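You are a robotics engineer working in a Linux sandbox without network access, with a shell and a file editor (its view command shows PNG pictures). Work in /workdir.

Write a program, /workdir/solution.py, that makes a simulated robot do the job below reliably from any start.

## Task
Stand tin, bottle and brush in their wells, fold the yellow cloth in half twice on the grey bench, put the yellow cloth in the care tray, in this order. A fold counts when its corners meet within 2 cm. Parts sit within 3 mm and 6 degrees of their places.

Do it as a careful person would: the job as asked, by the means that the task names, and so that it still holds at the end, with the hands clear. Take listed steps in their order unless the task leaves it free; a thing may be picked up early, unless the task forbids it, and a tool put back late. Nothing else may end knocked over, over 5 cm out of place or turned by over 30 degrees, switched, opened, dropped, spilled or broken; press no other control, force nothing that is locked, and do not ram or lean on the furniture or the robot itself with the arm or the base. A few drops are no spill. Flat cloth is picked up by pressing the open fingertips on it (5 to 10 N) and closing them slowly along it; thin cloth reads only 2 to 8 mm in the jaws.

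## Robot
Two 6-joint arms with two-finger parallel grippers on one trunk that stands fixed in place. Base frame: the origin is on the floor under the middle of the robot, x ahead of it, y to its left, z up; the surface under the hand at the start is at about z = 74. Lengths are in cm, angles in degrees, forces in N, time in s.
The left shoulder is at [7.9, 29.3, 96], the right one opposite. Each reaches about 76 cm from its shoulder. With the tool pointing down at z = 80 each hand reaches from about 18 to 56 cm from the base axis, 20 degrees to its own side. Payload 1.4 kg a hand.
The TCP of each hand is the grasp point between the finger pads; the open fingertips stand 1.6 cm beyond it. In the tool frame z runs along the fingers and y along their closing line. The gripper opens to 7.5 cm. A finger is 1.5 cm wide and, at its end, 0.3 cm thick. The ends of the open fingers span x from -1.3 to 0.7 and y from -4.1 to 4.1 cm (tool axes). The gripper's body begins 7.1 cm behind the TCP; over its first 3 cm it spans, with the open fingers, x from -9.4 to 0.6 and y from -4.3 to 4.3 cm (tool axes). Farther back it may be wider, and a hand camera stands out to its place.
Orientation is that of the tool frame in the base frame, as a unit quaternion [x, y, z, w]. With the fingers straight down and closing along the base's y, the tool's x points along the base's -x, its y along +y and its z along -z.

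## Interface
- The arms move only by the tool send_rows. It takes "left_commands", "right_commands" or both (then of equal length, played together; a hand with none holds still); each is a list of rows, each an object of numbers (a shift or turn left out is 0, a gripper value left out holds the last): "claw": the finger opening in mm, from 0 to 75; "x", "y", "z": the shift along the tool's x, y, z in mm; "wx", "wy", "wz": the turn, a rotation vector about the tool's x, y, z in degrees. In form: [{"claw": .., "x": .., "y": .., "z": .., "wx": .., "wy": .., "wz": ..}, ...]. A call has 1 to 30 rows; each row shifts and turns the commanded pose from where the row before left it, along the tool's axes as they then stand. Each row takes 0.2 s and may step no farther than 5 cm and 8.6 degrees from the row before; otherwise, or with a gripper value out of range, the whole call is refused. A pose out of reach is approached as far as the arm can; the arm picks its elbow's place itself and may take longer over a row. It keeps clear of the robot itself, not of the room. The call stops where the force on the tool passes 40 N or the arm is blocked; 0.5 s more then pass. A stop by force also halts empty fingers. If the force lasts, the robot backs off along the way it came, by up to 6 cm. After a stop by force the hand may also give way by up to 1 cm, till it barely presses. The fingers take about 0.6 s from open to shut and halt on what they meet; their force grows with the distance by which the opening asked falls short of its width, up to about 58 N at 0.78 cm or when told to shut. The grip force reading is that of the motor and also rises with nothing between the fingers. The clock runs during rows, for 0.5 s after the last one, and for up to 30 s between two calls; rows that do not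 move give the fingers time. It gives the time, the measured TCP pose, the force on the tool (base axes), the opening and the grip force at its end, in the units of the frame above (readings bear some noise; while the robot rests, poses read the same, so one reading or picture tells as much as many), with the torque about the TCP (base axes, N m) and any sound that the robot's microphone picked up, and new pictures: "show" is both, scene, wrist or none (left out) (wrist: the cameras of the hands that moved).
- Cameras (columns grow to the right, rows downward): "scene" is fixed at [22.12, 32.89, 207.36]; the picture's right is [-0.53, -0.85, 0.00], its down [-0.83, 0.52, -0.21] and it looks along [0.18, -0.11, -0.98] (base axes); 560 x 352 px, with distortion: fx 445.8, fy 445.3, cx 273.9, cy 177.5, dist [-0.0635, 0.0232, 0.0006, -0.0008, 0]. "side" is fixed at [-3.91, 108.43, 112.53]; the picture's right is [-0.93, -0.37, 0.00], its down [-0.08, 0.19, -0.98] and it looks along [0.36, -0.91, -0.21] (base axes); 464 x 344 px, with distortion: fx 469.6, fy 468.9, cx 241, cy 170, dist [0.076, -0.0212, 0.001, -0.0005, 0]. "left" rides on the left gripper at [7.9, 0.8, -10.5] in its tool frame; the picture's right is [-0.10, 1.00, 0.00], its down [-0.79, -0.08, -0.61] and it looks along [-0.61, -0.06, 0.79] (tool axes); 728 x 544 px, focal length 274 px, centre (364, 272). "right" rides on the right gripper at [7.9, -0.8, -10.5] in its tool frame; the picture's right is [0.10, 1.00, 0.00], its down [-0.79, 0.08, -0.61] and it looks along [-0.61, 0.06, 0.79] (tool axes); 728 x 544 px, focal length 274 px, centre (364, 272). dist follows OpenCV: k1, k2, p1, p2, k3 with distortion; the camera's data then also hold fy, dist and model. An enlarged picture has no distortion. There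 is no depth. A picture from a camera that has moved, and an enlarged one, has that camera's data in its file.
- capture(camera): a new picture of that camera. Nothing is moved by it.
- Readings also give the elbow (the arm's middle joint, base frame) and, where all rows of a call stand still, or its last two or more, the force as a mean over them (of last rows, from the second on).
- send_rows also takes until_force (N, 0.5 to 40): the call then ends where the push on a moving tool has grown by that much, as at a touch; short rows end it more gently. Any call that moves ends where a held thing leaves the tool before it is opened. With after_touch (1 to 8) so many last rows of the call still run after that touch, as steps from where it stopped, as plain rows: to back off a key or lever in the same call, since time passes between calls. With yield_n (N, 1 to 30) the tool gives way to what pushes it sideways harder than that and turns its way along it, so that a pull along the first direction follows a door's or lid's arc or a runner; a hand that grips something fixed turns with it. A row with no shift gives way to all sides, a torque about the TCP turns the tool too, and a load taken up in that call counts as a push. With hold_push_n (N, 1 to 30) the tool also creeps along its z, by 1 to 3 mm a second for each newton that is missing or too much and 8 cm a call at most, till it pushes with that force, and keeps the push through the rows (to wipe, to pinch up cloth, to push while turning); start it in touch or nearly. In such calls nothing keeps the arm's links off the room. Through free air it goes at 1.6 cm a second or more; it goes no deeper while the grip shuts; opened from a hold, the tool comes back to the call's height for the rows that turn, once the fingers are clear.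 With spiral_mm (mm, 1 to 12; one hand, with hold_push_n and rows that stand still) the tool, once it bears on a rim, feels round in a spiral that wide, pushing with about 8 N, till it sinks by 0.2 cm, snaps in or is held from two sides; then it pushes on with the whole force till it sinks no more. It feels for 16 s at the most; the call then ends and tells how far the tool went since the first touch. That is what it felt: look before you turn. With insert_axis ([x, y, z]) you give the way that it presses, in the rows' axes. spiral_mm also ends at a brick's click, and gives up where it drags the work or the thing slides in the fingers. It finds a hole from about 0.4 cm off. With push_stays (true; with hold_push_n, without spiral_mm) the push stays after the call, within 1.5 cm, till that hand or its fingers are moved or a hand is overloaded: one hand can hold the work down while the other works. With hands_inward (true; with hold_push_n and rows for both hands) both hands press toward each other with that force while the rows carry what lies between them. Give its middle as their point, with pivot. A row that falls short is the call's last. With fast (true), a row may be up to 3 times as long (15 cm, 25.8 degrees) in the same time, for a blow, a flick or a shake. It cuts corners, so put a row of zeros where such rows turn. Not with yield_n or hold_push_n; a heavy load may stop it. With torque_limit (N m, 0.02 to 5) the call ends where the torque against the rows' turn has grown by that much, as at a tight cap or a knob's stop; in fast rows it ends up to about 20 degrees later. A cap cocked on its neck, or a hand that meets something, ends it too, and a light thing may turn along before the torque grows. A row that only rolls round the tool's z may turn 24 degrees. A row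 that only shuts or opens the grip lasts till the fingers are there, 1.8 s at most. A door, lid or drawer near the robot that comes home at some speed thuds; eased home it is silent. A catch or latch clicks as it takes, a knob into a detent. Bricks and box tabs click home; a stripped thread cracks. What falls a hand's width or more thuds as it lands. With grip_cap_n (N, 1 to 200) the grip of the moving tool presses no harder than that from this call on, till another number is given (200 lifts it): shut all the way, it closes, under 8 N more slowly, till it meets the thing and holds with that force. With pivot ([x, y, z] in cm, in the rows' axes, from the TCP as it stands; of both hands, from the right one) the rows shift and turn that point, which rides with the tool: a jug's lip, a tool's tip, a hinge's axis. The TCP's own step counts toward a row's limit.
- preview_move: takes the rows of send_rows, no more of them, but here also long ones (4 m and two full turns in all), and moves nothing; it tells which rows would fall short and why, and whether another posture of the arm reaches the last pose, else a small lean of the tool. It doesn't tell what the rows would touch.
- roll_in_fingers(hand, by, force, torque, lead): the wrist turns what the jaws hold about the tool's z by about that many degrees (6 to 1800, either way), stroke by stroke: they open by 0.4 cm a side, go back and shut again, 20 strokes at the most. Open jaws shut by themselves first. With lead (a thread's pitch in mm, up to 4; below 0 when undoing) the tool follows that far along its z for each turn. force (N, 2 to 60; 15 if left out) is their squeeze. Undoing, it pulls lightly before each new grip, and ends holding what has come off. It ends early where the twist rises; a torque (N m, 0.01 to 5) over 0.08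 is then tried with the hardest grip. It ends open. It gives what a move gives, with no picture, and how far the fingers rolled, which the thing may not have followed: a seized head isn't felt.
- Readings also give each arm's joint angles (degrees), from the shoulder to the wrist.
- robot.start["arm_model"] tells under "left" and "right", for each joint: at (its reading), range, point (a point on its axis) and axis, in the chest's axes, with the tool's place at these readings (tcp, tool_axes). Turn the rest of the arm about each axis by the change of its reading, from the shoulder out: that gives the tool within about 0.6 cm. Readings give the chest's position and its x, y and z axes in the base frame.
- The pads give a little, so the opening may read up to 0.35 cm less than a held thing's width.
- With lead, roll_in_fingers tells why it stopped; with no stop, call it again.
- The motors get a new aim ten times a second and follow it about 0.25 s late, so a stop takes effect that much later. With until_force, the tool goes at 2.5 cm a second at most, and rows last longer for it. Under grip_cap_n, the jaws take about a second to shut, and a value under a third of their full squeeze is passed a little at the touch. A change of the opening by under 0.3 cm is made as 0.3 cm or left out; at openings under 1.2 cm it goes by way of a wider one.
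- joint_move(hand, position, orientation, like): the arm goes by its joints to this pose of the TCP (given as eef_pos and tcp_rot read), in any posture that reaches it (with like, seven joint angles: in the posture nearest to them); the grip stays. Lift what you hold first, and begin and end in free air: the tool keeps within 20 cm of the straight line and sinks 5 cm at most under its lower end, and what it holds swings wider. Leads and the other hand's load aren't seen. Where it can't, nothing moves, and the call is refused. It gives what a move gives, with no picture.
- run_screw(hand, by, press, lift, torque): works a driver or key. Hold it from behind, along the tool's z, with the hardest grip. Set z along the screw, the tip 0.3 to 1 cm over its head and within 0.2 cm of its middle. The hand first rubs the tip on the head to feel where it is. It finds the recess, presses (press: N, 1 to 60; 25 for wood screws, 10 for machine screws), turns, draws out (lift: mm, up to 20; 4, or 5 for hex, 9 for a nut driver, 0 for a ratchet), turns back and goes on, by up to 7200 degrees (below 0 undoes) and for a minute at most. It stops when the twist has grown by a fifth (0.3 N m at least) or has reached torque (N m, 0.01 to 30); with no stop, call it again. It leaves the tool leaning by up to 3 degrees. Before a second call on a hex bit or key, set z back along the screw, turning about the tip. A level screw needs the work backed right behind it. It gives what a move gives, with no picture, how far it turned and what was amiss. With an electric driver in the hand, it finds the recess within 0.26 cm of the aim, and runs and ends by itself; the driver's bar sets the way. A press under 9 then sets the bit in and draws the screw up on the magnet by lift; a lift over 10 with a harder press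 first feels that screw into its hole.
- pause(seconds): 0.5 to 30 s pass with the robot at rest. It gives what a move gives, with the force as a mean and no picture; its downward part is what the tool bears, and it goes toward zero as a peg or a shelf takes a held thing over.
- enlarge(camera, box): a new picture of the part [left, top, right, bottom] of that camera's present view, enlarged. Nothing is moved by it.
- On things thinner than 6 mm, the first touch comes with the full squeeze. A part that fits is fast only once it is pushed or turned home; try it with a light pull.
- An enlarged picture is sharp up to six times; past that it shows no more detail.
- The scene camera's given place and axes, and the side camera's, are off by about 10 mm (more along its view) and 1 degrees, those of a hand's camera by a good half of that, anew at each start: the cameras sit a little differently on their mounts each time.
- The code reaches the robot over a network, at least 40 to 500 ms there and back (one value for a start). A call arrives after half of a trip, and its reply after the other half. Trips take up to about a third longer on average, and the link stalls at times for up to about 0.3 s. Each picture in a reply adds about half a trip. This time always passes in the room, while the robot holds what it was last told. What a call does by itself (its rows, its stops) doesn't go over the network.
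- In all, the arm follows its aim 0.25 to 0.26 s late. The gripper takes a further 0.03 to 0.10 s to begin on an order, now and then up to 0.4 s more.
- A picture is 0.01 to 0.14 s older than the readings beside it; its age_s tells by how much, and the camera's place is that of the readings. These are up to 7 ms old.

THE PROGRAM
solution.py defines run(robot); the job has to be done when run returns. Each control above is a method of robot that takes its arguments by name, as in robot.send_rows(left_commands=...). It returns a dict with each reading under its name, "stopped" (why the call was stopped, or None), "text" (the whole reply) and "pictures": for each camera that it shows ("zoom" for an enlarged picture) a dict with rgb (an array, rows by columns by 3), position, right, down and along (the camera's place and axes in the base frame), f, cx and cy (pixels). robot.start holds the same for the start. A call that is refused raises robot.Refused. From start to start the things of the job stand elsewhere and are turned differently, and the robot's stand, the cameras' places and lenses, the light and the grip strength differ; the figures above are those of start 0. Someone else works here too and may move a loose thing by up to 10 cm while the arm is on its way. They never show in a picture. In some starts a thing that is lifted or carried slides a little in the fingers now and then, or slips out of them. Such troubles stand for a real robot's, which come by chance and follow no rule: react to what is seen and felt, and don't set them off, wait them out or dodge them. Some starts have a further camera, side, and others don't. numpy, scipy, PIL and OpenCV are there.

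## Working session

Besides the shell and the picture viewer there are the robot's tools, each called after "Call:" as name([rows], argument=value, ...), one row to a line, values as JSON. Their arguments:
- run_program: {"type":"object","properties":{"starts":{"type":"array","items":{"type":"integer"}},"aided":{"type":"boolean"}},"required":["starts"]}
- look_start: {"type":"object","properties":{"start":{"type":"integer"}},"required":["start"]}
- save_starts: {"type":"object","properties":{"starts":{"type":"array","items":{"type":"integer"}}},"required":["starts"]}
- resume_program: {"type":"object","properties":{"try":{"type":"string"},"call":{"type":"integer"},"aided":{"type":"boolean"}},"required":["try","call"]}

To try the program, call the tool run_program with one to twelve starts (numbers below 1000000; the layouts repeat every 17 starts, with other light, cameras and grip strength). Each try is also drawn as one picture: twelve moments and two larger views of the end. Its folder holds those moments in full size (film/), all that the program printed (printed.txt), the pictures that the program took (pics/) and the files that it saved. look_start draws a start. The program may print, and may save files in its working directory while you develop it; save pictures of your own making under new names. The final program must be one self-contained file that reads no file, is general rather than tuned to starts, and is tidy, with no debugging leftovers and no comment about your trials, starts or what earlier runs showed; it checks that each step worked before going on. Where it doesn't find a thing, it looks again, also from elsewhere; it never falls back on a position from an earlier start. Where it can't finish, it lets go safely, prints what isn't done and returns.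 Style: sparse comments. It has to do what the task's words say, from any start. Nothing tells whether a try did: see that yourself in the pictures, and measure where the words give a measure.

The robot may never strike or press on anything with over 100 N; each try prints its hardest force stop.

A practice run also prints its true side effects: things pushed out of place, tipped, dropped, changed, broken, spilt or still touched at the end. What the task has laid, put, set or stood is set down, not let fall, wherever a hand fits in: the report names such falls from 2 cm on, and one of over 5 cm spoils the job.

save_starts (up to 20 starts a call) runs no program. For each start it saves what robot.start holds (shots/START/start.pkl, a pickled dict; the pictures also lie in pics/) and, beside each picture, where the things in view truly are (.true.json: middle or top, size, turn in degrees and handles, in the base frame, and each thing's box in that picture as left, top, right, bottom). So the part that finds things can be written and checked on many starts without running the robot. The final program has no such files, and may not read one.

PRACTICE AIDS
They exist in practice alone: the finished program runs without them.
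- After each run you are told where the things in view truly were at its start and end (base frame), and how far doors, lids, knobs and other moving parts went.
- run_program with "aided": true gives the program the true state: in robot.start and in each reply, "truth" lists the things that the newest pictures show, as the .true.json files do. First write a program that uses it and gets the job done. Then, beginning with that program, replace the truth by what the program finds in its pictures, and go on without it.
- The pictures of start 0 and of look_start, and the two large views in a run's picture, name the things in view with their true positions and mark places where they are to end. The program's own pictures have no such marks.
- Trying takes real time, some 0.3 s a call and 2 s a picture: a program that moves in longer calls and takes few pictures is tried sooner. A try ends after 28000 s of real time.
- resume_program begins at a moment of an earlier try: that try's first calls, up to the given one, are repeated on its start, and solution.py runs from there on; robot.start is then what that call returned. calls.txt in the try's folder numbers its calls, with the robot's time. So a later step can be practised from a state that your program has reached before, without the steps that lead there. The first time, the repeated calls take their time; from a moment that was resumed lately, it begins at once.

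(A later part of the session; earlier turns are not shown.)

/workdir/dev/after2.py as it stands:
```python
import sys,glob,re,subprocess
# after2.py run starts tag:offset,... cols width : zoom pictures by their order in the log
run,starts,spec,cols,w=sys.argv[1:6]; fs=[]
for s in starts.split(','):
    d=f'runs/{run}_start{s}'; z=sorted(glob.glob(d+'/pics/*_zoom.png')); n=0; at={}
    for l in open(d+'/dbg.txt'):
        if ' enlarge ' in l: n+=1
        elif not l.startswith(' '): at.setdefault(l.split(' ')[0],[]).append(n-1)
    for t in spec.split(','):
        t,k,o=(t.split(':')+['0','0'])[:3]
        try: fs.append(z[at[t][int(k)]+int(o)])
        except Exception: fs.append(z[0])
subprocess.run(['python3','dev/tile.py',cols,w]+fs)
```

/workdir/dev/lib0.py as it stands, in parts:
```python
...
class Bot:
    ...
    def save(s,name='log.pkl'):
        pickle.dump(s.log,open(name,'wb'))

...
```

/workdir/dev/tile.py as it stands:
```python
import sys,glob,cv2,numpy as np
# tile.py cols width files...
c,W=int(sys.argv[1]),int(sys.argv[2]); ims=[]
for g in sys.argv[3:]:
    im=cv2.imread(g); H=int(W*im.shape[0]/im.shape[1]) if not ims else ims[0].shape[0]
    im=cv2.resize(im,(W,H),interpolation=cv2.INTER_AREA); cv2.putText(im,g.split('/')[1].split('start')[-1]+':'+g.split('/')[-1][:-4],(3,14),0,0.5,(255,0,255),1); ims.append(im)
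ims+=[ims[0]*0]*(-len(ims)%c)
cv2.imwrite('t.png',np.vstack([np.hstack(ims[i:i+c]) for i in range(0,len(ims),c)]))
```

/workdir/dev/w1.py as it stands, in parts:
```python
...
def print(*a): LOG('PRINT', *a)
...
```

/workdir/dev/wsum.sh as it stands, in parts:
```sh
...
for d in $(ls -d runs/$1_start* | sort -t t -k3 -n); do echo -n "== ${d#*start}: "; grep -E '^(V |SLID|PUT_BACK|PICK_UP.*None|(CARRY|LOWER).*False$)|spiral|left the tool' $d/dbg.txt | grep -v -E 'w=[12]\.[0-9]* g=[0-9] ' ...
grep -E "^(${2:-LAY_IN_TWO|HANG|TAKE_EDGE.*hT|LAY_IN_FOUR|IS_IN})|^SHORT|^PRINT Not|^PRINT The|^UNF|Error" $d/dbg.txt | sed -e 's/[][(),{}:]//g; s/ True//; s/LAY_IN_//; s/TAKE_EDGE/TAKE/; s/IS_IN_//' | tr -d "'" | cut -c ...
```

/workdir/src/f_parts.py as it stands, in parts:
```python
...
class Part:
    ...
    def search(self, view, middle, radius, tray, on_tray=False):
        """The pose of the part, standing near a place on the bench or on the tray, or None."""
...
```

```bash
cd /workdir && ls -t dev | head -80 | tr '\n' ' '; echo; ls runs | sed 's/_.*//' | uniq -c | awk '{printf "%s:%s ", $2, $1}'; echo; for f in $(ls -tr dev/[c-f]*.py 2>/dev/null); do echo "$f: $(grep -E '^def |^# ' $f | sed 's/def //; s/(.*//' | tr '\n' ' ' | cut -c1-170)"; done | head -50
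```

```text
w1.py k2.py t_steer.py k1.py wsum.sh dbg.py after2.py v9.py ld2.py nop.py y4.py c1.py y2.py y3.py c2.py tile.py states.py after.py states.sh v8.py y1.py v7.py v6.py v5.py x15.py cl8.py x16.py t25.py cl6.py x14.py cl7.py v4.py psum.sh p2.py v3.py v2.py v1.py t21.py base.py t24.py t22.py t23.py t20.py t19.py ld.py p1.py x13.py x12.py cl5.py x11.py t18.py x10.py cl4.py t17.py x9.py x8.py cl3.py t16.py x7.py cl1.py x6.py cl2.py sum.sh x5.py pick.py x4.py cl0.py last.py x3.py x2.py x1.py t15.py t14.py t13.py t12.py build.sh t11.py IM.pkl t10.py t9.py 
002:1 003:1 004:1 005:1 006:1 007:6 008:3 009:2 010:4 011:12 012:12 013:12 014:2 015:12 016:10 017:12 018:3 019:3 020:12 021:12 022:6 023:6 024:1 025:12 026:12 027:10 028:8 029:12 030:12 031:5 032:8 033:6 034:8 035:12 036:12 037:1 038:1 039:12 040:12 041:12 042:12 043:12 044:12 045:12 046:12 047:12 048:12 049:12 050:12 051:12 
dev/fit0.py: circ rect model pts proj ortho feats search upd coarse fit draw 
dev/cl0.py: tip_pose tip_of upright level_rotation carried scoop release truth fold1 fold2 carry layout 
dev/cl2.py: level_pose approach press rise shut slide seen_corners lay fold1c gaps2 fold2c 
dev/cl1.py: tip_pose tip_of upright level_rotation carried scoop_pose resync take release truth ordered fold1 gaps2 fold2 carry layout 
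dev/cl3.py: tip_pose tip_of upright on_bench carried level_pose approach truth ordered slide tip_corner seen_corners lay release fold1c gaps2 fold2c layout 
dev/cl4.py: scoop_pose together go rel let_go fold1z fold2z 
dev/cl5.py: go rel scoop_pose let_go zfold corner crease fold_one fold_two 
dev/cl7.py: glide turn_strip fold_two 
dev/cl6.py: go rel scoop_pose let_go zfold corner lay release fold_one fold_two 
dev/cl8.py: rolled lower_side drag fold_two 
dev/c2.py: scoop3 
dev/c1.py: layout r1 TC rel wrapf mx _cc g1 sdir peek order stack _take LOOKED _four begin 
dev/dbg.py: # ---- development aids LOG _add2 TW true_corners zoom tips setup guarded save_state load_state 
```

```bash
cd /workdir && grep -A32 "^def fold2c" dev/cl3.py | cut -c1-220; for r in 015 016 017 020 021; do echo "RUN $r"; for d in $(ls -d runs/${r}_start* | head -5); do grep -iE "^(fold|gap|F2|RES)" $d/dbg.txt | tail -2 | cut -c1-170; done; done
```

```text
def fold2c(rig, V, middle):
    L = rig.left; K = find_cloth(rig, middle, 24); W = V['W2']
    def plan(K, k=0):
        e = unit(K[2] - K[3]); inw = np.cross(UP, e); far = (K[2] + K[3]) / 2
        return level_pose(L, far + ((K.mean(0) - far) @ inw - k) * inw + 0.3 * UP, bearing(e)), e
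    approach(rig, {L: plan(K)[0]}, W, 7)
    C0 = true_corners(rig)[rig.o]; K[2], K[3] = on_bench((C0[1] + C0[2]) / 2), on_bench((C0[0] + C0[3]) / 2)
    if V['iron']:
        for k in (6.3, 5.0):
            rig.move({L: [shifted(plan(K, k)[0], 3 * UP)]}); Press(rig, {L: plan(K, k)[0]}, 6).rise(4)
        truth(rig, 'ironed'); rig.move({L: [shifted(plan(K)[0], 4 * UP)]})
    P, e = plan(K, V['near']); inw = np.cross(UP, e); C0 = true_corners(rig)[rig.o]
    p = Press(rig, {L: P}, V['force'])
    t = tips(L); t = t[np.argsort(t @ e)]; LOG('tips down', L.name, 'z %.2f rise %.2f' % (t[0, 2], t[1, 2] - t[0, 2]), (tip_of(L.pose) - tip_of(P))[:2], L.force, L.torque)
    p.anchor(); p.shut(V['pace']); C = true_corners(rig)[rig.o]
    LOG('GATHER2', W, ((C - C0) @ e).round(1), ((C - C0) @ inw).round(1), 'hand', (tip_of(L.pose) - tip_of(P))[:2].round(1), 'w', L.opening)
    p.rise(4)
    if L.opening < 0.1: raise Unfinished('no grip')
    way = np.array([0, -1., 0])
    end = np.array([max(rig.tray[0, 3] - 24.5 + 10, 34), max(rig.tray[1, 3] + 18 + 4, -3) + W / 2, BENCH])
    Ch, Cd = lay(rig, p, {L: end}, way, -bearing(inw), 15.3 - W / 2, 35)
    gaps2(rig, 'hang', Ch); gaps2(rig, 'down', Cd)
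    release(rig, (L,), way, W / 2 + 2, 1.8); gaps2(rig, 'fold2')
    return end - 5 * way
KEYS = [(28.5, 45.5), (37, 31), (38.0, 37.8), (37, 33), (37.5, 35.1), (38, 27), (34, 36), (37, 25), (33, 30), (34.3, 29.8), (38, 41), (40, 28), (24.7, 28.8), (33, 44), (32, 34), (34, 38), (42, 27)]
def layout(robot):
    c = np.array([t for t in robot.start['truth'] if t['name'] == 'yellow cloth'][0]['own_corners'][0][:2])
    return int(np.argmin(np.linalg.norm(np.array(KEYS) - c, axis=1)))
RUN 015
fold1 [41.89 39.68 74.1  42.78  9.48 74.3  40.68  7.78 74.1  41.69 37.98 74.3 ]
GAPS1 hang [-0.2  1.7 -0.5 -2.7  2.4 -2.2] down [ 0.2  1.6 -0.2  1.6  1.6  0.1] end [ 0.2  1.7 -0.2  2.1  1.7  0.2]
fold1 [48.49 28.62 74.1  49.61 -1.58 74.1  47.9  -3.48 74.1  50.39 26.72 74.1 ]
GAPS1 hang [-0.6  1.3  0.6 -2.3  1.5 -1.1] down [-1.7  1.1  0.  -0.1  1.2 -0.2] end [-1.9  1.9  0.   1.7  1.9  0. ]
fold2 [42.19 19.71 74.1  42.49 18.51 74.1  45.08 16.59 74.1  43.39 18.2  74.3 ]
GAPS_fold2 [-1.1  1.5 -0.  -0.8  0.3 -0.   1.8 -1.7 -0.   0.1 -0.1  0.2] max 4.2
fold2 [49.44 14.36 74.2  49.51 13.06 74.1  51.39 12.22 74.1  52.   12.7  74.4 ]
GAPS_fold2 [-1.1  1.3  0.  -1.1 -0.  -0.1  0.8 -0.9 -0.1  1.4 -0.4  0.2] max 3.1
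fold2 [45.02 18.68 74.4  43.82 18.37 74.1  45.32 17.99 74.1  45.74 16.39 74.2 ]
GAPS_fold2 [ 0.   0.8  0.2 -1.2  0.5 -0.1  0.3  0.1 -0.1  0.8 -1.5  0. ] max 2.8
RUN 016
RUN 017
fold2 [34.88 25.38 74.8  35.08 23.08 74.1  29.78 28.19 74.2  39.98 19.18 74.3 ]
GAPS2 down [ 2.6  2.6  0.1 -2.6 -2.6  0.2  0.6  2.5  0.6  6.5  7.6  0.3] end [ 2.6  2.6  0.1 -2.6 -2.6  0.2  0.3  2.4  0.8  6.5  7.5  0.3] max 13.6
fold2 [35.39 26.76 74.3  36.99 28.35 75.5  36.08 26.26 75.8  36.59 27.56 74.1 ]
GAPS2 down [ 0.6 -0.3  0.3 -0.   0.8  0.1 -0.6  1.9  1.7  2.3  1.   1.6] end [ 0.4 -0.6  0.3 -0.4  0.6  0.1 -1.2  1.   1.5  0.9  0.1  1.8] max 2.6
fold2 [36.88 17.24 75.   39.29 18.93 74.1  35.9  20.85 74.1  42.06 14.71 75.9 ]
GAPS2 down [ 0.7  1.9  0.1 -1.  -2.2  0.1  2.  -0.3  1.2  5.   4.3  1.1] end [ 1.   1.7  0.1 -1.  -1.7  0.1  2.6 -0.7  1.   5.2  4.5  1.9] max 8.9
fold2 [57.6  25.48 74.8  57.29 24.99 75.5  51.19  7.82 74.3  62.22 26.37 74.1 ]
GAPS2 down [ 2.5 -2.2  0.9  1.3  2.4  0.1  2.9 -2.3  1.6 20.5 -7.3  0.4] end [ 0.5 -2.3  0.8 -0.5  2.3  0.1  1.  -2.6  1.5 18.3 -8.2  0.3] max 21.6
fold2 [37.36 14.7  74.5  42.83 17.26 74.1  39.91 19.13 74.1  29.44 16.11 74.8 ]
GAPS2 down [  0.9   1.5   0.1  -1.   -1.6   0.1   3.5  -3.9   0.6   1.9 -11.8   0.7] end [  0.9   1.5   0.1  -0.9  -1.5   0.1   3.5  -4.    0.5   2.1 -11.9   0.8] max 13.
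RUN 020
fold [35.68 26.48 75.3  29.48 16.59 74.2  37.98 12.18 74.3  29.58  7.79 74.2 ]
GAPS2 held [[-3.2, -0.5, 0.2, 5.3, -5.0, 0.3], []] free [[4.3, 9.6, 1.3, -1.9, -9.1, 0.2], []] max 19.7
fold [46.84 11.03 74.1  43.93  6.54 74.4  46.42  1.83 74.4  41.23  6.84 74.2 ]
GAPS2 held [[-0.1, -2.4, 0.4, 2.4, -7.1, 0.4], []] free [[2.1, 5.1, 0.1, -3.5, 1.0, 0.2], []] max 9.2
fold [58.11 22.52 76.8  34.04 10.26 74.1  34.16 13.86 74.1  59.38 17.51 74.1 ]
GAPS1 held [[-5.1, 1.0, 2.8], [3.2, -1.7, 0.1]] free [[4.7, -1.1, 0.1], [-2.9, -0.3, 0.1]] max 27.1
fold [45.73  9.35 74.4  41.12  4.75 74.3  42.22 -4.07 75.8  36.52  4.96 74.1 ]
GAPS2 held [[-0.0, -2.4, 0.3, 1.1, -11.2, 1.8], []] free [[6.3, 3.7, 0.4, -2.9, -0.7, 0.1], []] max 13.9
fold [34.08 21.66 74.1  28.57 13.8  76.1  37.71  0.8  78.1  23.42  9.25 73.8 ]
GAPS2 held [[-0.2, -1.7, 2.1, 9.0, -14.7, 4.1], []] free [[5.3, 7.0, 0.1, -5.4, -5.5, -0.2], []] max 21.5
RUN 021
fold2 [23.98 23.19 75.   26.78 21.69 74.8  26.78 22.69 74.1  24.98 22.79 75.1 ]
GAPS2 hang z [1.0, 1.4, 0.7, -3.0] x [-1.2, -0.3, 0.4, 1.1] end y [0.6, 0.2, -0.9, 0.1] x [-1.6, -0.6, 1.1, 1.2] z [0.2, 0.3, 0.0, -0.7] max 3.2
fold [35.39 27.16 74.4  34.91 -2.04 74.6  34.11 -2.54 74.1  35.49 27.66 74.1 ]
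GAPS1 held [[-0.1, -0.5, 0.4], [0.8, 0.5, 0.6]] free [[0.6, 0.0, 0.1], [-0.3, -0.1, 0.1]] max 30.2
fold2 [31.88 17.67 74.4  31.17 14.98 75.   32.29 18.37 74.2  32.98 17.47 74.3 ]
GAPS2 hang z [0.3, 0.3, 0.7, -1.2] x [-0.1, 0.8, -0.3, -0.4] end y [0.6, 0.3, -2.1, 1.2] x [-0.2, 0.9, -0.9, 0.2] z [-0.1, -0.2, 0.5, -0.3] max 3.7
fold2 [36.51  8.86 74.4  37.7   3.83 74.3  34.97  6.99 74.1  38.54  9.91 74.1 ]
GAPS2 hang z [-0.6, -0.9, 1.0, 0.6] x [1.5, 1.7, -0.7, -2.5] end y [1.5, 2.5, -3.6, -0.4] x [-0.4, 1.6, 0.8, -2.0] z [0.2, -0.1, 0.1, -0.1] max 6.1
fold2 [30.33 17.02 75.2  38.28 12.81 74.1  30.53 17.52 74.1  30.73 17.53 74.3 ]
GAPS2 hang z [0.6, -0.2, 0.6, -0.9] x [-1.4, -0.6, 1.8, 0.2] end y [0.8, 1.3, -3.4, 1.3] x [-2.1, -1.7, 5.8, -1.9] z [0.8, -0.1, -0.3, -0.3] max 9.1
```

```bash
cd /workdir && grep -A30 "^def zfold" dev/cl5.py | cut -c1-200 | head -34; grep -A26 "^def fold_two" dev/cl5.py | cut -c1-200; for r in 011 012 013 022 023; do echo "RUN $r"; for d in $(ls -d runs/${r}_start* | head -6); do grep -E "^GAPS.*(2|max)" $d/dbg.txt | tail -1 | cut -c1-150; done; done
```

```text
def zfold(rig, tag, held, free, near, direction, S, layers):
    """held, free: for each arm a function that gives its corner; near: the middle of the final open edge"""
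    L, R = arms = rig.left, rig.right
    for attempt in range(3):
        c = {a: on_bench(held[a]()) for a in arms}; across = unit(c[L] - c[R]); inw = np.cross(across, UP)
        if S['kind'] == 'side':
            inward = {a: -a.side * across for a in arms}
            poses = {a: scoop_pose(a, c[a] + S['inset'] * inw, inward[a], bearing(inw), S) for a in arms}
        else:
            inward = {a: inw for a in arms}
            poses = {a: scoop_pose(a, c[a] - a.side * S['inset'] * across, inw, bearing(inw) - a.side * 90, S) for a in arms}
        far = {a: shifted(P, 5 * a.side * across) for a, P in poses.items()}
        for a, P in far.items():
            if norm(a.pose[:3, 3] - P[:3, 3]) > 15 or norm(turn_vector(a.pose[:3, :3].T @ P[:3, :3])) > 60: rig.jump(a, carried(a, P[:3, :3], tip_of(P) + 14 * UP))
        go(rig, [{a: shifted(P, 4 * UP) for a, P in poses.items()}], opening=S['depth'] + S['gap'], show='wrist')
        p = Press(rig, poses, S['force'])
        for a in arms:
            t = tips(a); t = t[np.argsort(t @ inward[a])]; LOG('tips down', a.name, 'lean %.0f' % np.degrees(np.arccos(-poses[a][2, 2])), ((t - c[a]) @ inward[a]).round(2), t[:, 2], a.force)
        p.anchor(); p.shut(S['pace'], {a: S['follow'] * 0.175 * inward[a] for a in arms})
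        side = np.mean([(c[a] - tip_of(a.pose)) @ across for a in arms]); hem = {a: (tip_of(a.pose) - c[a]) @ inw for a in arms}
        p.rise(4, 0.15); C = truth(rig, 'lift')[rig.o]
        LOG('TAKE' + tag, attempt, 'w', L.opening, R.opening, [rel(held[a](None), tip_of(a.pose), inw) for a in arms])
        if min(L.opening, R.opening) > 0.09: break
        rig.move({a: [shifted(P, 1.2 * UP)] for a, P in p.poses.items()}); let_go(rig, inward, dict(open=4, rfollow=0))
    else: raise Unfinished('no grip')
    line = tip_of(p.poses[L]) - tip_of(p.poses[R]); span = norm(line[:2]); way = np.r_[heading(direction), 0]; across = np.cross(UP, way)
    spin = turn([0, 0, direction + 90 - bearing(line)]); R0 = {a: spin @ p.poses[a][:3, :3] for a in arms}
    start = {a: near + a.side * span / 2 * across for a in arms}; n = 30.3 - (S['inset'] if S['kind'] == 'side' else 3.0)
    at = lambda base, k, h: {a: carried(a, R0[a], base[a] + k * way + h * UP) for a in arms}
    go(rig, [{a: carried(a, P[:3, :3], on_bench(tip_of(P), 15) + 5 * inw) for a, P in p.poses.items()}, at(start, 5, 26), at(start, -3, n + 2.5)], step=1.5, rest=6)
    truth(rig, 'hang'); LOG('HANG' + tag, [rel(free[a](None), tip_of(a.pose), way) for a in arms])
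def fold_two(rig, V, middle):
    L, R = rig.left, rig.right; K = find_cloth(rig, middle, 24); C = true_corners(rig)[rig.o]
    o = on_bench(C[[1, 2]].mean(0)); u = unit(on_bench(C[[0, 3]].mean(0)) - o); v = np.cross(u, UP); width = np.sort((K - o) @ v)[2:].mean(); LOG('strip width', width)
    def outer(mean=True):
        C = true_corners(rig)[rig.o][[1, 2]]
        return C if not mean else C.mean(0) + v * ((C @ v).min() - (C @ v).mean())
    def crease_held(mean=True):
        C = true_corners(rig)[rig.o][[1, 2]]
        return np.zeros((0, 3)) if not mean else C.mean(0) + v * width
    def crease_free(mean=True):
        C = true_corners(rig)[rig.o][[0, 3]]
        return np.zeros((0, 3)) if not mean else C.mean(0) + np.r_[heading(V['dir2'] - 90), 0] * width
    way = np.r_[heading(V['dir2']), 0]
    near = np.array([max(rig.tray[0, 3] - 24.5 + 3, 28), max(rig.tray[1, 3] + 18 + 4, -3) + 7.5, BENCH])
    zfold(rig, '2', {L: outer, R: crease_held}, {L: corner(rig, 0, 3), R: crease_free}, near, V['dir2'], V['S2'], 2)
RUN 011
GAPS4 (3.2, 0.55, 1) [-3.  57.8  0.1  3.8 36.7  1.3  6.7 35.4  0.1 14.8 44.1  2.8] max 24.4
GAPS4 (3.2, 0.8, 0.5) [-1.  26.2  1.2  5.4  1.6  0.7 -6.8 18.1  0.1  3.9 20.2  0.1] max 25.4
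GAPS4 (3.2, 0.3, 1) [-13.9  30.2   1.4 -25.4  33.2   0.1   2.9  39.4   0.1 -12.   35.4   0.7] max 29.0
GAPS4 (3.2, 0.55, 0.5) [ 2.6 25.7  1.   5.9  4.6  0.8 -0.7 17.   0.7  2.4 30.5  0.1] max 26.1
GAPS4 (3.2, 0.8, 1) [-23.1  40.3   0.1  -5.9  19.3   1.8  -2.2  18.1   0.1   2.7  46.6   0.1] max 30.5
GAPS4 (4.4, 0.3, 0.5) [-6.3 24.9  0.1  3.6  2.   3.3  0.7  1.   0.7  0.4 14.9  0.7] max 25.2
RUN 012
GAPS_tray [-0.2  -0.1   1.5  -1.17  1.69  1.3  -1.6   2.58  1.5 ] max 3.1
GAPS_tray [ 0.77  0.69  0.7  -1.04 -0.29  1.2  -2.11  2.62  2.  ] max 3.5
GAPS_tray [ 0.36  1.3   2.9  -3.66  4.38  0.7   1.06  0.22  0.7 ] max 5.6
RUN 013
GAPS_tray [-7.  -5.6  0.2 -7.3 -4.1  0.1  7.8  5.3  0.7  6.5  4.4  1.2] max 17.7
GAPS_tray [-1.1 -0.9  0.9 -0.9 -0.   0.7  2.4  1.2  0.7 -0.5 -0.3  1.4] max 3.9
GAPS_tray [ 0.9  0.4  0.9 -4.3 -2.6  0.7  1.2  0.5  0.7  2.2  1.7  0.8] max 7.5
GAPS_tray [-4.2 -6.9  0.7 -6.6 -1.1  0.1  6.1  2.2  0.7  4.7  5.9  0.9] max 15.7
RUN 022
RUN 023
```

```bash
cd /workdir && for f in x9 x10 x11 x12 x13 x14 x15 x16; do echo "--- $f: $(wc -l < dev/$f.py)"; head -c 520 dev/$f.py | tr '\n' ' ' | sed 's/  */ /g'; echo; done; grep -A28 "^def lower_side" dev/cl8.py | cut -c1-200 | head -20
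```

```text
--- x9: 18
@guarded def run(robot): k = layout(robot); rig = setup(robot); L, R = rig.left, rig.right; rng = np.random.default_rng(k) K = slide(rig, {}); rec = [] for cyc in range(7): W = (3.3, 3.8, 4.3)[(cyc + k) % 3]; force = (5, 9)[rng.integers(2)]; pace = (0, 3)[rng.integers(2)]; inset = (2.2, 3.2, 4.2)[rng.integers(3)] off = {a: rng.uniform(-0.6, 0.6) for a in (L, R)} def plan(K): mids = {L: (K[0] + K[3]) / 2, R: (K[1] + K[2]) / 2}; e = unit(mids[R] - mids[L]) r
--- x10: 9
@guarded def run(robot): k = layout(robot); rig = setup(robot); z = k % 3 != 2 V = dict(S1=dict(depth=(3.4, 2.8)[k // 6 % 2], gap=0.7, rise=(0.12, 0.2)[k % 2], follow=1, inset=3.0, force=6, pace=1), z=z, hang=28.4, hem=1.9, h=(1.0, 1.8)[k // 3 % 2], open=4.0, rfollow=1 if z else 0, wipe=0 if z else 4, S2=dict(depth=3.4, gap=0.7, rise=0.35, follow=1, inset=(7.0, 5.5)[k // 6 % 2], force=6, pace=1), z2=k % 2 == 0, hem2=1.9, h2=1.6, wipe2=0 if k % 2 == 0 else 4) LOG('V', V) K = slide(rig, V
--- x11: 25
def rows_between(a, b, n): out = []; cur = a for s in np.linspace(0, 1, n + 1)[1:]: nxt = between(a, b, s); st = inverse(cur) @ nxt; cur = nxt out.append(dict(zip(("x", "y", "z", "wx", "wy", "wz"), np.r_[10 * st[:3, 3], turn_vector(st[:3, :3])].round(4).tolist()))) return out @guarded def run(robot): k = layout(robot); robot = Spy(robot); rig = Rig(robot); L, R = rig.left, rig.right # line: bearing of the line from the right hand to the left one; yaw, lean of each; roll outward 
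--- x12: 8
@guarded def run(robot): k = layout(robot); rig = setup(robot) S1 = dict(kind='side', depth=(3.4, 3.9, 2.6)[k % 3], gap=0.7, rise=0.2, follow=(1, 0.5)[k // 3 % 2], inset=(2.0, 3.0)[k // 6 % 2], force=6, pace=1, hem=0, h=1.6, open=3.5, rfollow=1) S2 = dict(kind='side', depth=(3.4, 3.9)[k % 2], gap=0.7, rise=0.75, follow=(0.8, 0.3)[k // 2 % 2], inset=(2.0, 3.0)[k // 6 % 2], force=6, pace=1, hem=0, h=1.9, open=3.5, rfollow=1) V = dict(S1=S1, S2=S2, dir1=-35, dir2=0); LOG('V', V) slide(rig, V) f
--- x13: 8
@guarded def run(robot): k = layout(robot); rig = setup(robot) S1 = dict(kind='end', depth=3.7, gap=(0.7, -0.6)[k // 6 % 2], rise=(0.12, 0.0)[k // 6 % 2], follow=1, inset=3.0, force=7, pace=1, hem=(3.0, 2.4), h=1.8, open=4.0, rfollow=1, leans=(10, 15, 20, 25, 30, 35)) if k >= 6: S1['depth'] = 4.6; S1['hem'] = (3.6, 3.2) V = dict(S1=S1, W2=7.4, at=(3.0, 5.0, 7.0)[k % 3], force=(6, 12)[k // 3 % 2], pace=2); LOG('V', V) slide(rig, V) fold_two(rig, V, fold_one(rig, V)) 
--- x14: 10
@guarded def run(robot): k = layout(robot); rig = setup(robot) S1 = dict(kind='end', depth=3.7, gap=0.7, rise=0.12, follow=1, inset=(2.0, 2.6)[k % 2], force=7, pace=1, hem=(3.0, 1.9), h=1.8, open=4.0, rfollow=1, leans=(10, 15, 20, 25, 30, 35)) depth, gap = [(6.3, -0.8), (7.9, -0.8), (7.9, -1.6)][k % 3] S2 = dict(depth=depth, gap=gap, rise=0, follow=1, inset=2.0, insetR=2.5, force=7, pace=1, leans=(25, 30, 35), dir=10, drag=17, release=('pinned', 'free')[k // 3 == 2], over=1.5, pin=5, h=2.4) V = 
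--- x15: 9
@guarded def run(robot): k = layout(robot); rig = setup(robot) S1 = dict(kind='end', depth=3.7, gap=0.7, rise=0.12, follow=1, inset=(2.0, 2.6)[k % 2], force=7, pace=1, hem=(2.8, 2.1), h=1.8, open=4.0, rfollow=1, leans=(10, 15, 20, 25, 30, 35)) S2 = dict(inset=(2.5, 4.5, 7.0)[k % 3], flap=(2.6, 3.4)[k // 3 % 2], apex=(9, 12)[k // 6 % 2], roll=45, roll2=40, h=1.2, k=k) V = dict(S1=S1); LOG('V', k, S1['inset'], S2) slide(rig, V) fold_one(rig, V) fold_two(rig, S2) 
--- x16: 15
@guarded def run(robot): k = layout(robot); rig = setup(robot); rng = np.random.default_rng(k); L = rig.left S1 = dict(kind='end', depth=3.7, gap=0.7, rise=0.12, follow=1, inset=2.6, force=7, pace=1, hem=(2.8, 2.1), h=1.8, open=4.0, rfollow=1, leans=(10, 15, 20, 25, 30, 35)) V = dict(S1=S1); slide(rig, V); fold_one(rig, V); park(rig, rig.right); T = lambda idx: true_corners(rig)[rig.o][idx] for t in range(12): W, yaw, lean, force, speed = [v[rng.integers(len(v))] for v in ((0, 0, 5), (0, -80
def lower_side(way, roll):
    r = np.radians(roll); return -np.sign(roll) * way * np.cos(r) - UP * abs(np.sin(r))
def drag(rig, arm, P, shift, opening, force, spin=0):
    approach(rig, {arm: P}, opening, 4); p = Press(rig, {arm: P}, force); n = int(max(norm(shift) / 3, abs(spin) / 15)) + 1; P0 = P
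    for k in list(range(1, n + 1)) + [n]:
        p.adjust(0.5); Q = tip_pose(tip_of(P0) + shift * k / n, turn([0, 0, spin * k / n]) @ P0[:3, :3])
        aims = [between(p.poses[arm], Q, s) @ inverse(p.poses[arm]) @ p.aims[arm] for s in (0.25, 0.5, 0.75, 1, 1)]
        p.aims[arm], p.poses[arm] = aims[-1], Q; rig.play({arm: aims})
    LOG('drag end', tip_of(arm.pose) - tip_of(Q), arm.force)
    p.rise(6)
def fold_two(rig, S):
    L, R = rig.left, rig.right; park(rig, R); HELD, FREE = [0, 3], [1, 2]; T = lambda idx: true_corners(rig)[rig.o][idx]
    truth(rig, 'strip', False); way = unit(on_bench(T(FREE).mean(0)) - on_bench(T(HELD).mean(0))); far = np.cross(UP, way)
    edge = rig.tray[1, 3] + 73.5; o = on_bench(T(HELD).mean(0)); o = o + way * ((T(HELD) - o) @ way).min()
    pairs = lambda: rel(true_corners(rig)[rig.o][[0, 1]] - true_corners(rig)[rig.o][[3, 2]] + BENCH * UP, 0, way)
    before = pairs(); o0 = o
    for stroke in range(9):
        way = unit(on_bench(T(FREE).mean(0)) - on_bench(T(HELD).mean(0))); far = np.cross(UP, way); o = on_bench(T(HELD).mean(0))
        left = edge + S['flap'] - (o + S['inset'] * far)[1]
        if left < 0.5: break
```

```bash
cd /workdir && python3 dev/after2.py 049 3,7 LAY_IN_TWO:0:0,TAKE_EDGE:0:0,TURN_STRIP_OVER:0:0 3 520 && cp t.png t1.png && python3 dev/after2.py 051 3,7 LAY_IN_TWO:0:0,TAKE_EDGE:0:0,TURN_STRIP_OVER:0:0 3 520 && python3 -c "
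from PIL import Image
a,b=Image.open('t1.png'),Image.open('t.png'); c=Image.new('RGB',(a.width,a.height+b.height)); c.paste(a,(0,0)); c.paste(b,(0,a.height)); c.save('t.png')"; grep -h "^TAKE_CORNERS" runs/051_start*/dbg.txt | sed -e 's/[][(),{}:]//g'
```

```text
TAKE_CORNERS True 0.22 0.26 -0.6 2.2 4.2 -0.7 -2.5 3.3
TAKE_CORNERS True 0.22 0.23 -0.8 1.8 4.1 -0.3 -2.2 3.4
TAKE_CORNERS True 0.22 0.22 -0.6 1.9 4.1 -0.3 -2.4 3.4
TAKE_CORNERS True 0.22 0.22 -0.3 1.8 4.3 -0.2 -2.1 3.7
TAKE_CORNERS True 0.25 0.22 0.1 2.2 4.3 -0.4 -2.4 3.1
TAKE_CORNERS True 0.25 0.27 -0.3 1.8 4.2 -0.6 -2.2 3.6
TAKE_CORNERS True 0.31 0.28 -0.2 1.9 5.0 -0.2 -2.0 3.5
TAKE_CORNERS True 0.28 0.28 -1.0 1.7 3.9 -0.9 -2.6 3.6
TAKE_CORNERS True 0.22 0.29 0.1 2.0 4.3 -0.7 -2.5 3.3
TAKE_CORNERS True 0.2 0.2 -0.8 1.8 4.1 -0.6 -2.5 3.5
TAKE_CORNERS True 0.27 0.23 -0.6 1.7 4.2 -0.5 -2.4 3.3
TAKE_CORNERS True 0.23 0.23 -0.3 2.0 4.5 -0.4 -2.5 3.6
```

View /workdir/t.png

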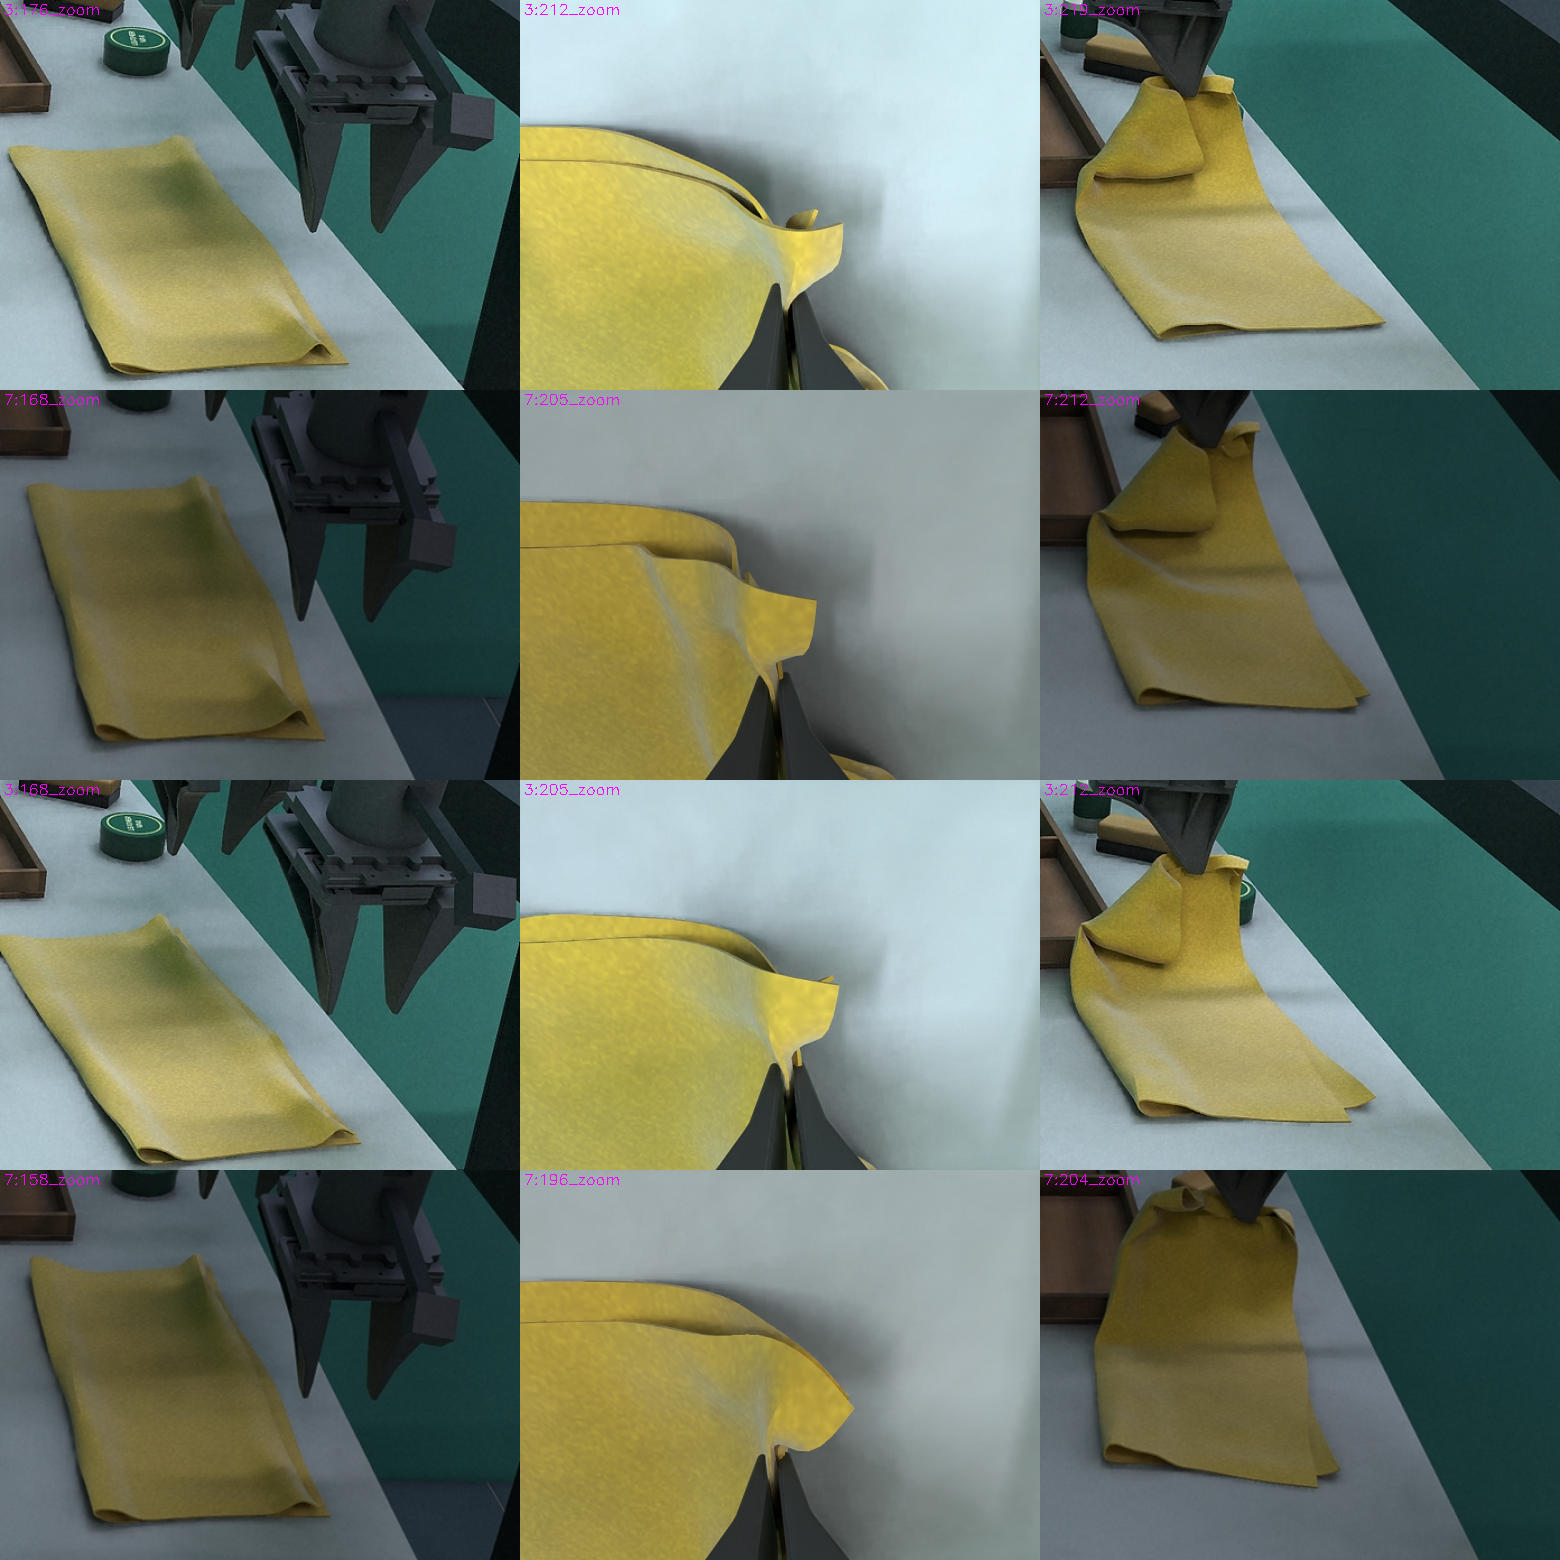

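```bash
cd /workdir && cat > dev/t_inner.py <<'E'
import sys, re, glob, numpy as np
for d in sys.argv[1:]:
    L = open(d + '/dbg.txt').read().split('\n'); i = next((k for k, l in enumerate(L) if l.startswith('TAKE_EDGE')), None)
    if i is None: continue
    rows = []
    for l in L[i - 18:i]:
        m = re.search(r'l p=(\[.*?\]) F=(\[.*?\]) T=(\[.*?\]) w=(\S+)', l)
        if m: rows.append((eval(m[1]), eval(m[2]), eval(m[3]), float(m[4])))
    k = max(j for j, r in enumerate(rows) if r[3] > 4.6); y0 = rows[k][0][1] - rows[k][3] / 2
    t = next(l for l in L if l.startswith('TURN_STRIP'))
    print(d[5:].ljust(12), ' | '.join('w%.1f %+.2f x%+.2f Fz%.0f' % (r[3], r[0][1] - r[3] / 2 - y0, r[0][0] - rows[k][0][0], r[1][2]) for r in rows[k:k + 4]), t[t.index("'free'") + 7:])
E
python3 dev/t_inner.py runs/049_start{3,7} runs/051_start* runs/048_start{3,6,7,9}
```

```text
049_start3   w4.9 +0.00 x+0.00 Fz11 | w3.2 +1.04 x+0.02 Fz4 | w1.3 +0.47 x+0.13 Fz17 | w0.3 +0.40 x+0.12 Fz15  [0.1, -0.5, 0.0])
049_start7   w4.9 +0.00 x+0.00 Fz12 | w3.2 +1.11 x-0.02 Fz11 | w1.4 +0.21 x-0.02 Fz12 | w0.5 +0.25 x-0.01 Fz12  [0.9, -0.9, 0.2])
051_start0   w4.8 +0.00 x+0.00 Fz12 | w2.9 +1.23 x+0.07 Fz13 | w1.3 +0.28 x+0.28 Fz14 | w0.3 +0.37 x+0.27 Fz14  [2.4, -3.9, 1.0])
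051_start1   w4.9 +0.00 x+0.00 Fz11 | w3.2 +1.10 x-0.02 Fz10 | w1.3 +0.19 x-0.13 Fz13 | w0.4 +0.20 x-0.13 Fz11  [2.2, -2.2, 0.9])
051_start10  w4.8 +0.00 x+0.00 Fz12 | w3.1 +1.00 x+0.06 Fz11 | w1.2 +0.05 x+0.13 Fz15 | w0.4 +0.21 x+0.12 Fz12  [2.2, -4.2, 1.2])
051_start12  w4.8 +0.00 x+0.00 Fz12 | w3.1 +0.91 x-0.02 Fz13 | w1.3 -0.08 x-0.09 Fz12 | w0.5 +0.03 x-0.15 Fz14  [1.8, -2.4, 0.9])
051_start14  w4.9 +0.00 x+0.00 Fz11 | w3.2 +1.17 x+0.06 Fz13 | w1.4 +0.04 x+0.07 Fz14 | w0.5 +0.05 x+0.11 Fz14  [0.3, -1.0, 0.5])
051_start16  w4.9 +0.00 x+0.00 Fz11 | w2.9 +1.10 x+0.03 Fz12 | w1.2 +0.51 x-0.05 Fz12 | w0.5 +0.62 x-0.07 Fz13  [2.0, -2.5, 0.8])
051_start2   w4.9 +0.00 x+0.00 Fz12 | w3.0 +1.07 x+0.10 Fz11 | w1.3 +0.45 x+0.10 Fz4 | w0.2 +0.66 x-0.01 Fz17  [1.8, -1.4, 0.8])
051_start3   w4.8 +0.00 x+0.00 Fz11 | w3.0 +1.12 x+0.01 Fz12 | w1.2 +0.45 x+0.09 Fz14 | w0.4 +0.41 x+0.11 Fz13  [1.4, -2.0, 0.9])
051_start5   w4.9 +0.00 x+0.00 Fz10 | w3.1 +1.01 x-0.01 Fz11 | w1.3 +0.03 x-0.02 Fz14 | w0.3 +0.13 x-0.03 Fz11  [-0.3, -2.1, 0.9])
051_start6   w4.8 +0.00 x+0.00 Fz11 | w3.0 +0.98 x+0.09 Fz13 | w1.3 +0.64 x+0.24 Fz16 | w0.8 +0.48 x+0.27 Fz14  [1.5, -2.1, 0.9])
051_start7   w4.9 +0.00 x+0.00 Fz11 | w3.1 +0.84 x+0.02 Fz12 | w1.2 +0.46 x-0.09 Fz11 | w0.3 +0.62 x-0.08 Fz11  [0.9, -1.5, 0.8])
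051_start9   w4.9 +0.00 x+0.00 Fz12 | w3.0 +1.09 x+0.02 Fz12 | w1.3 +0.20 x-0.09 Fz14 | w0.5 +0.25 x-0.12 Fz12  [1.8, -1.8, 1.0])
048_start3   w4.9 +0.00 x+0.00 Fz11 | w3.2 +0.94 x+0.06 Fz3 | w1.2 +0.58 x-0.03 Fz17 | w0.4 +0.52 x-0.08 Fz14  [0.2, 1.8, -0.3])
048_start6   w4.8 +0.00 x+0.00 Fz11 | w3.0 +0.96 x+0.10 Fz12 | w1.2 +0.52 x+0.19 Fz16 | w0.7 +0.48 x+0.18 Fz13  [0.6, -0.5, -0.1])
048_start7   w4.9 +0.00 x+0.00 Fz11 | w3.1 +0.79 x+0.01 Fz12 | w1.3 +0.44 x-0.02 Fz4 | w0.4 +0.57 x-0.08 Fz14  [1.9, -0.9, 0.2])
048_start9   w4.9 +0.00 x+0.00 Fz12 | w3.2 +0.69 x+0.01 Fz11 | w1.2 +0.41 x-0.03 Fz14 | w0.6 +0.46 x-0.03 Fz15  [0.3, -0.2, -0.2])
```

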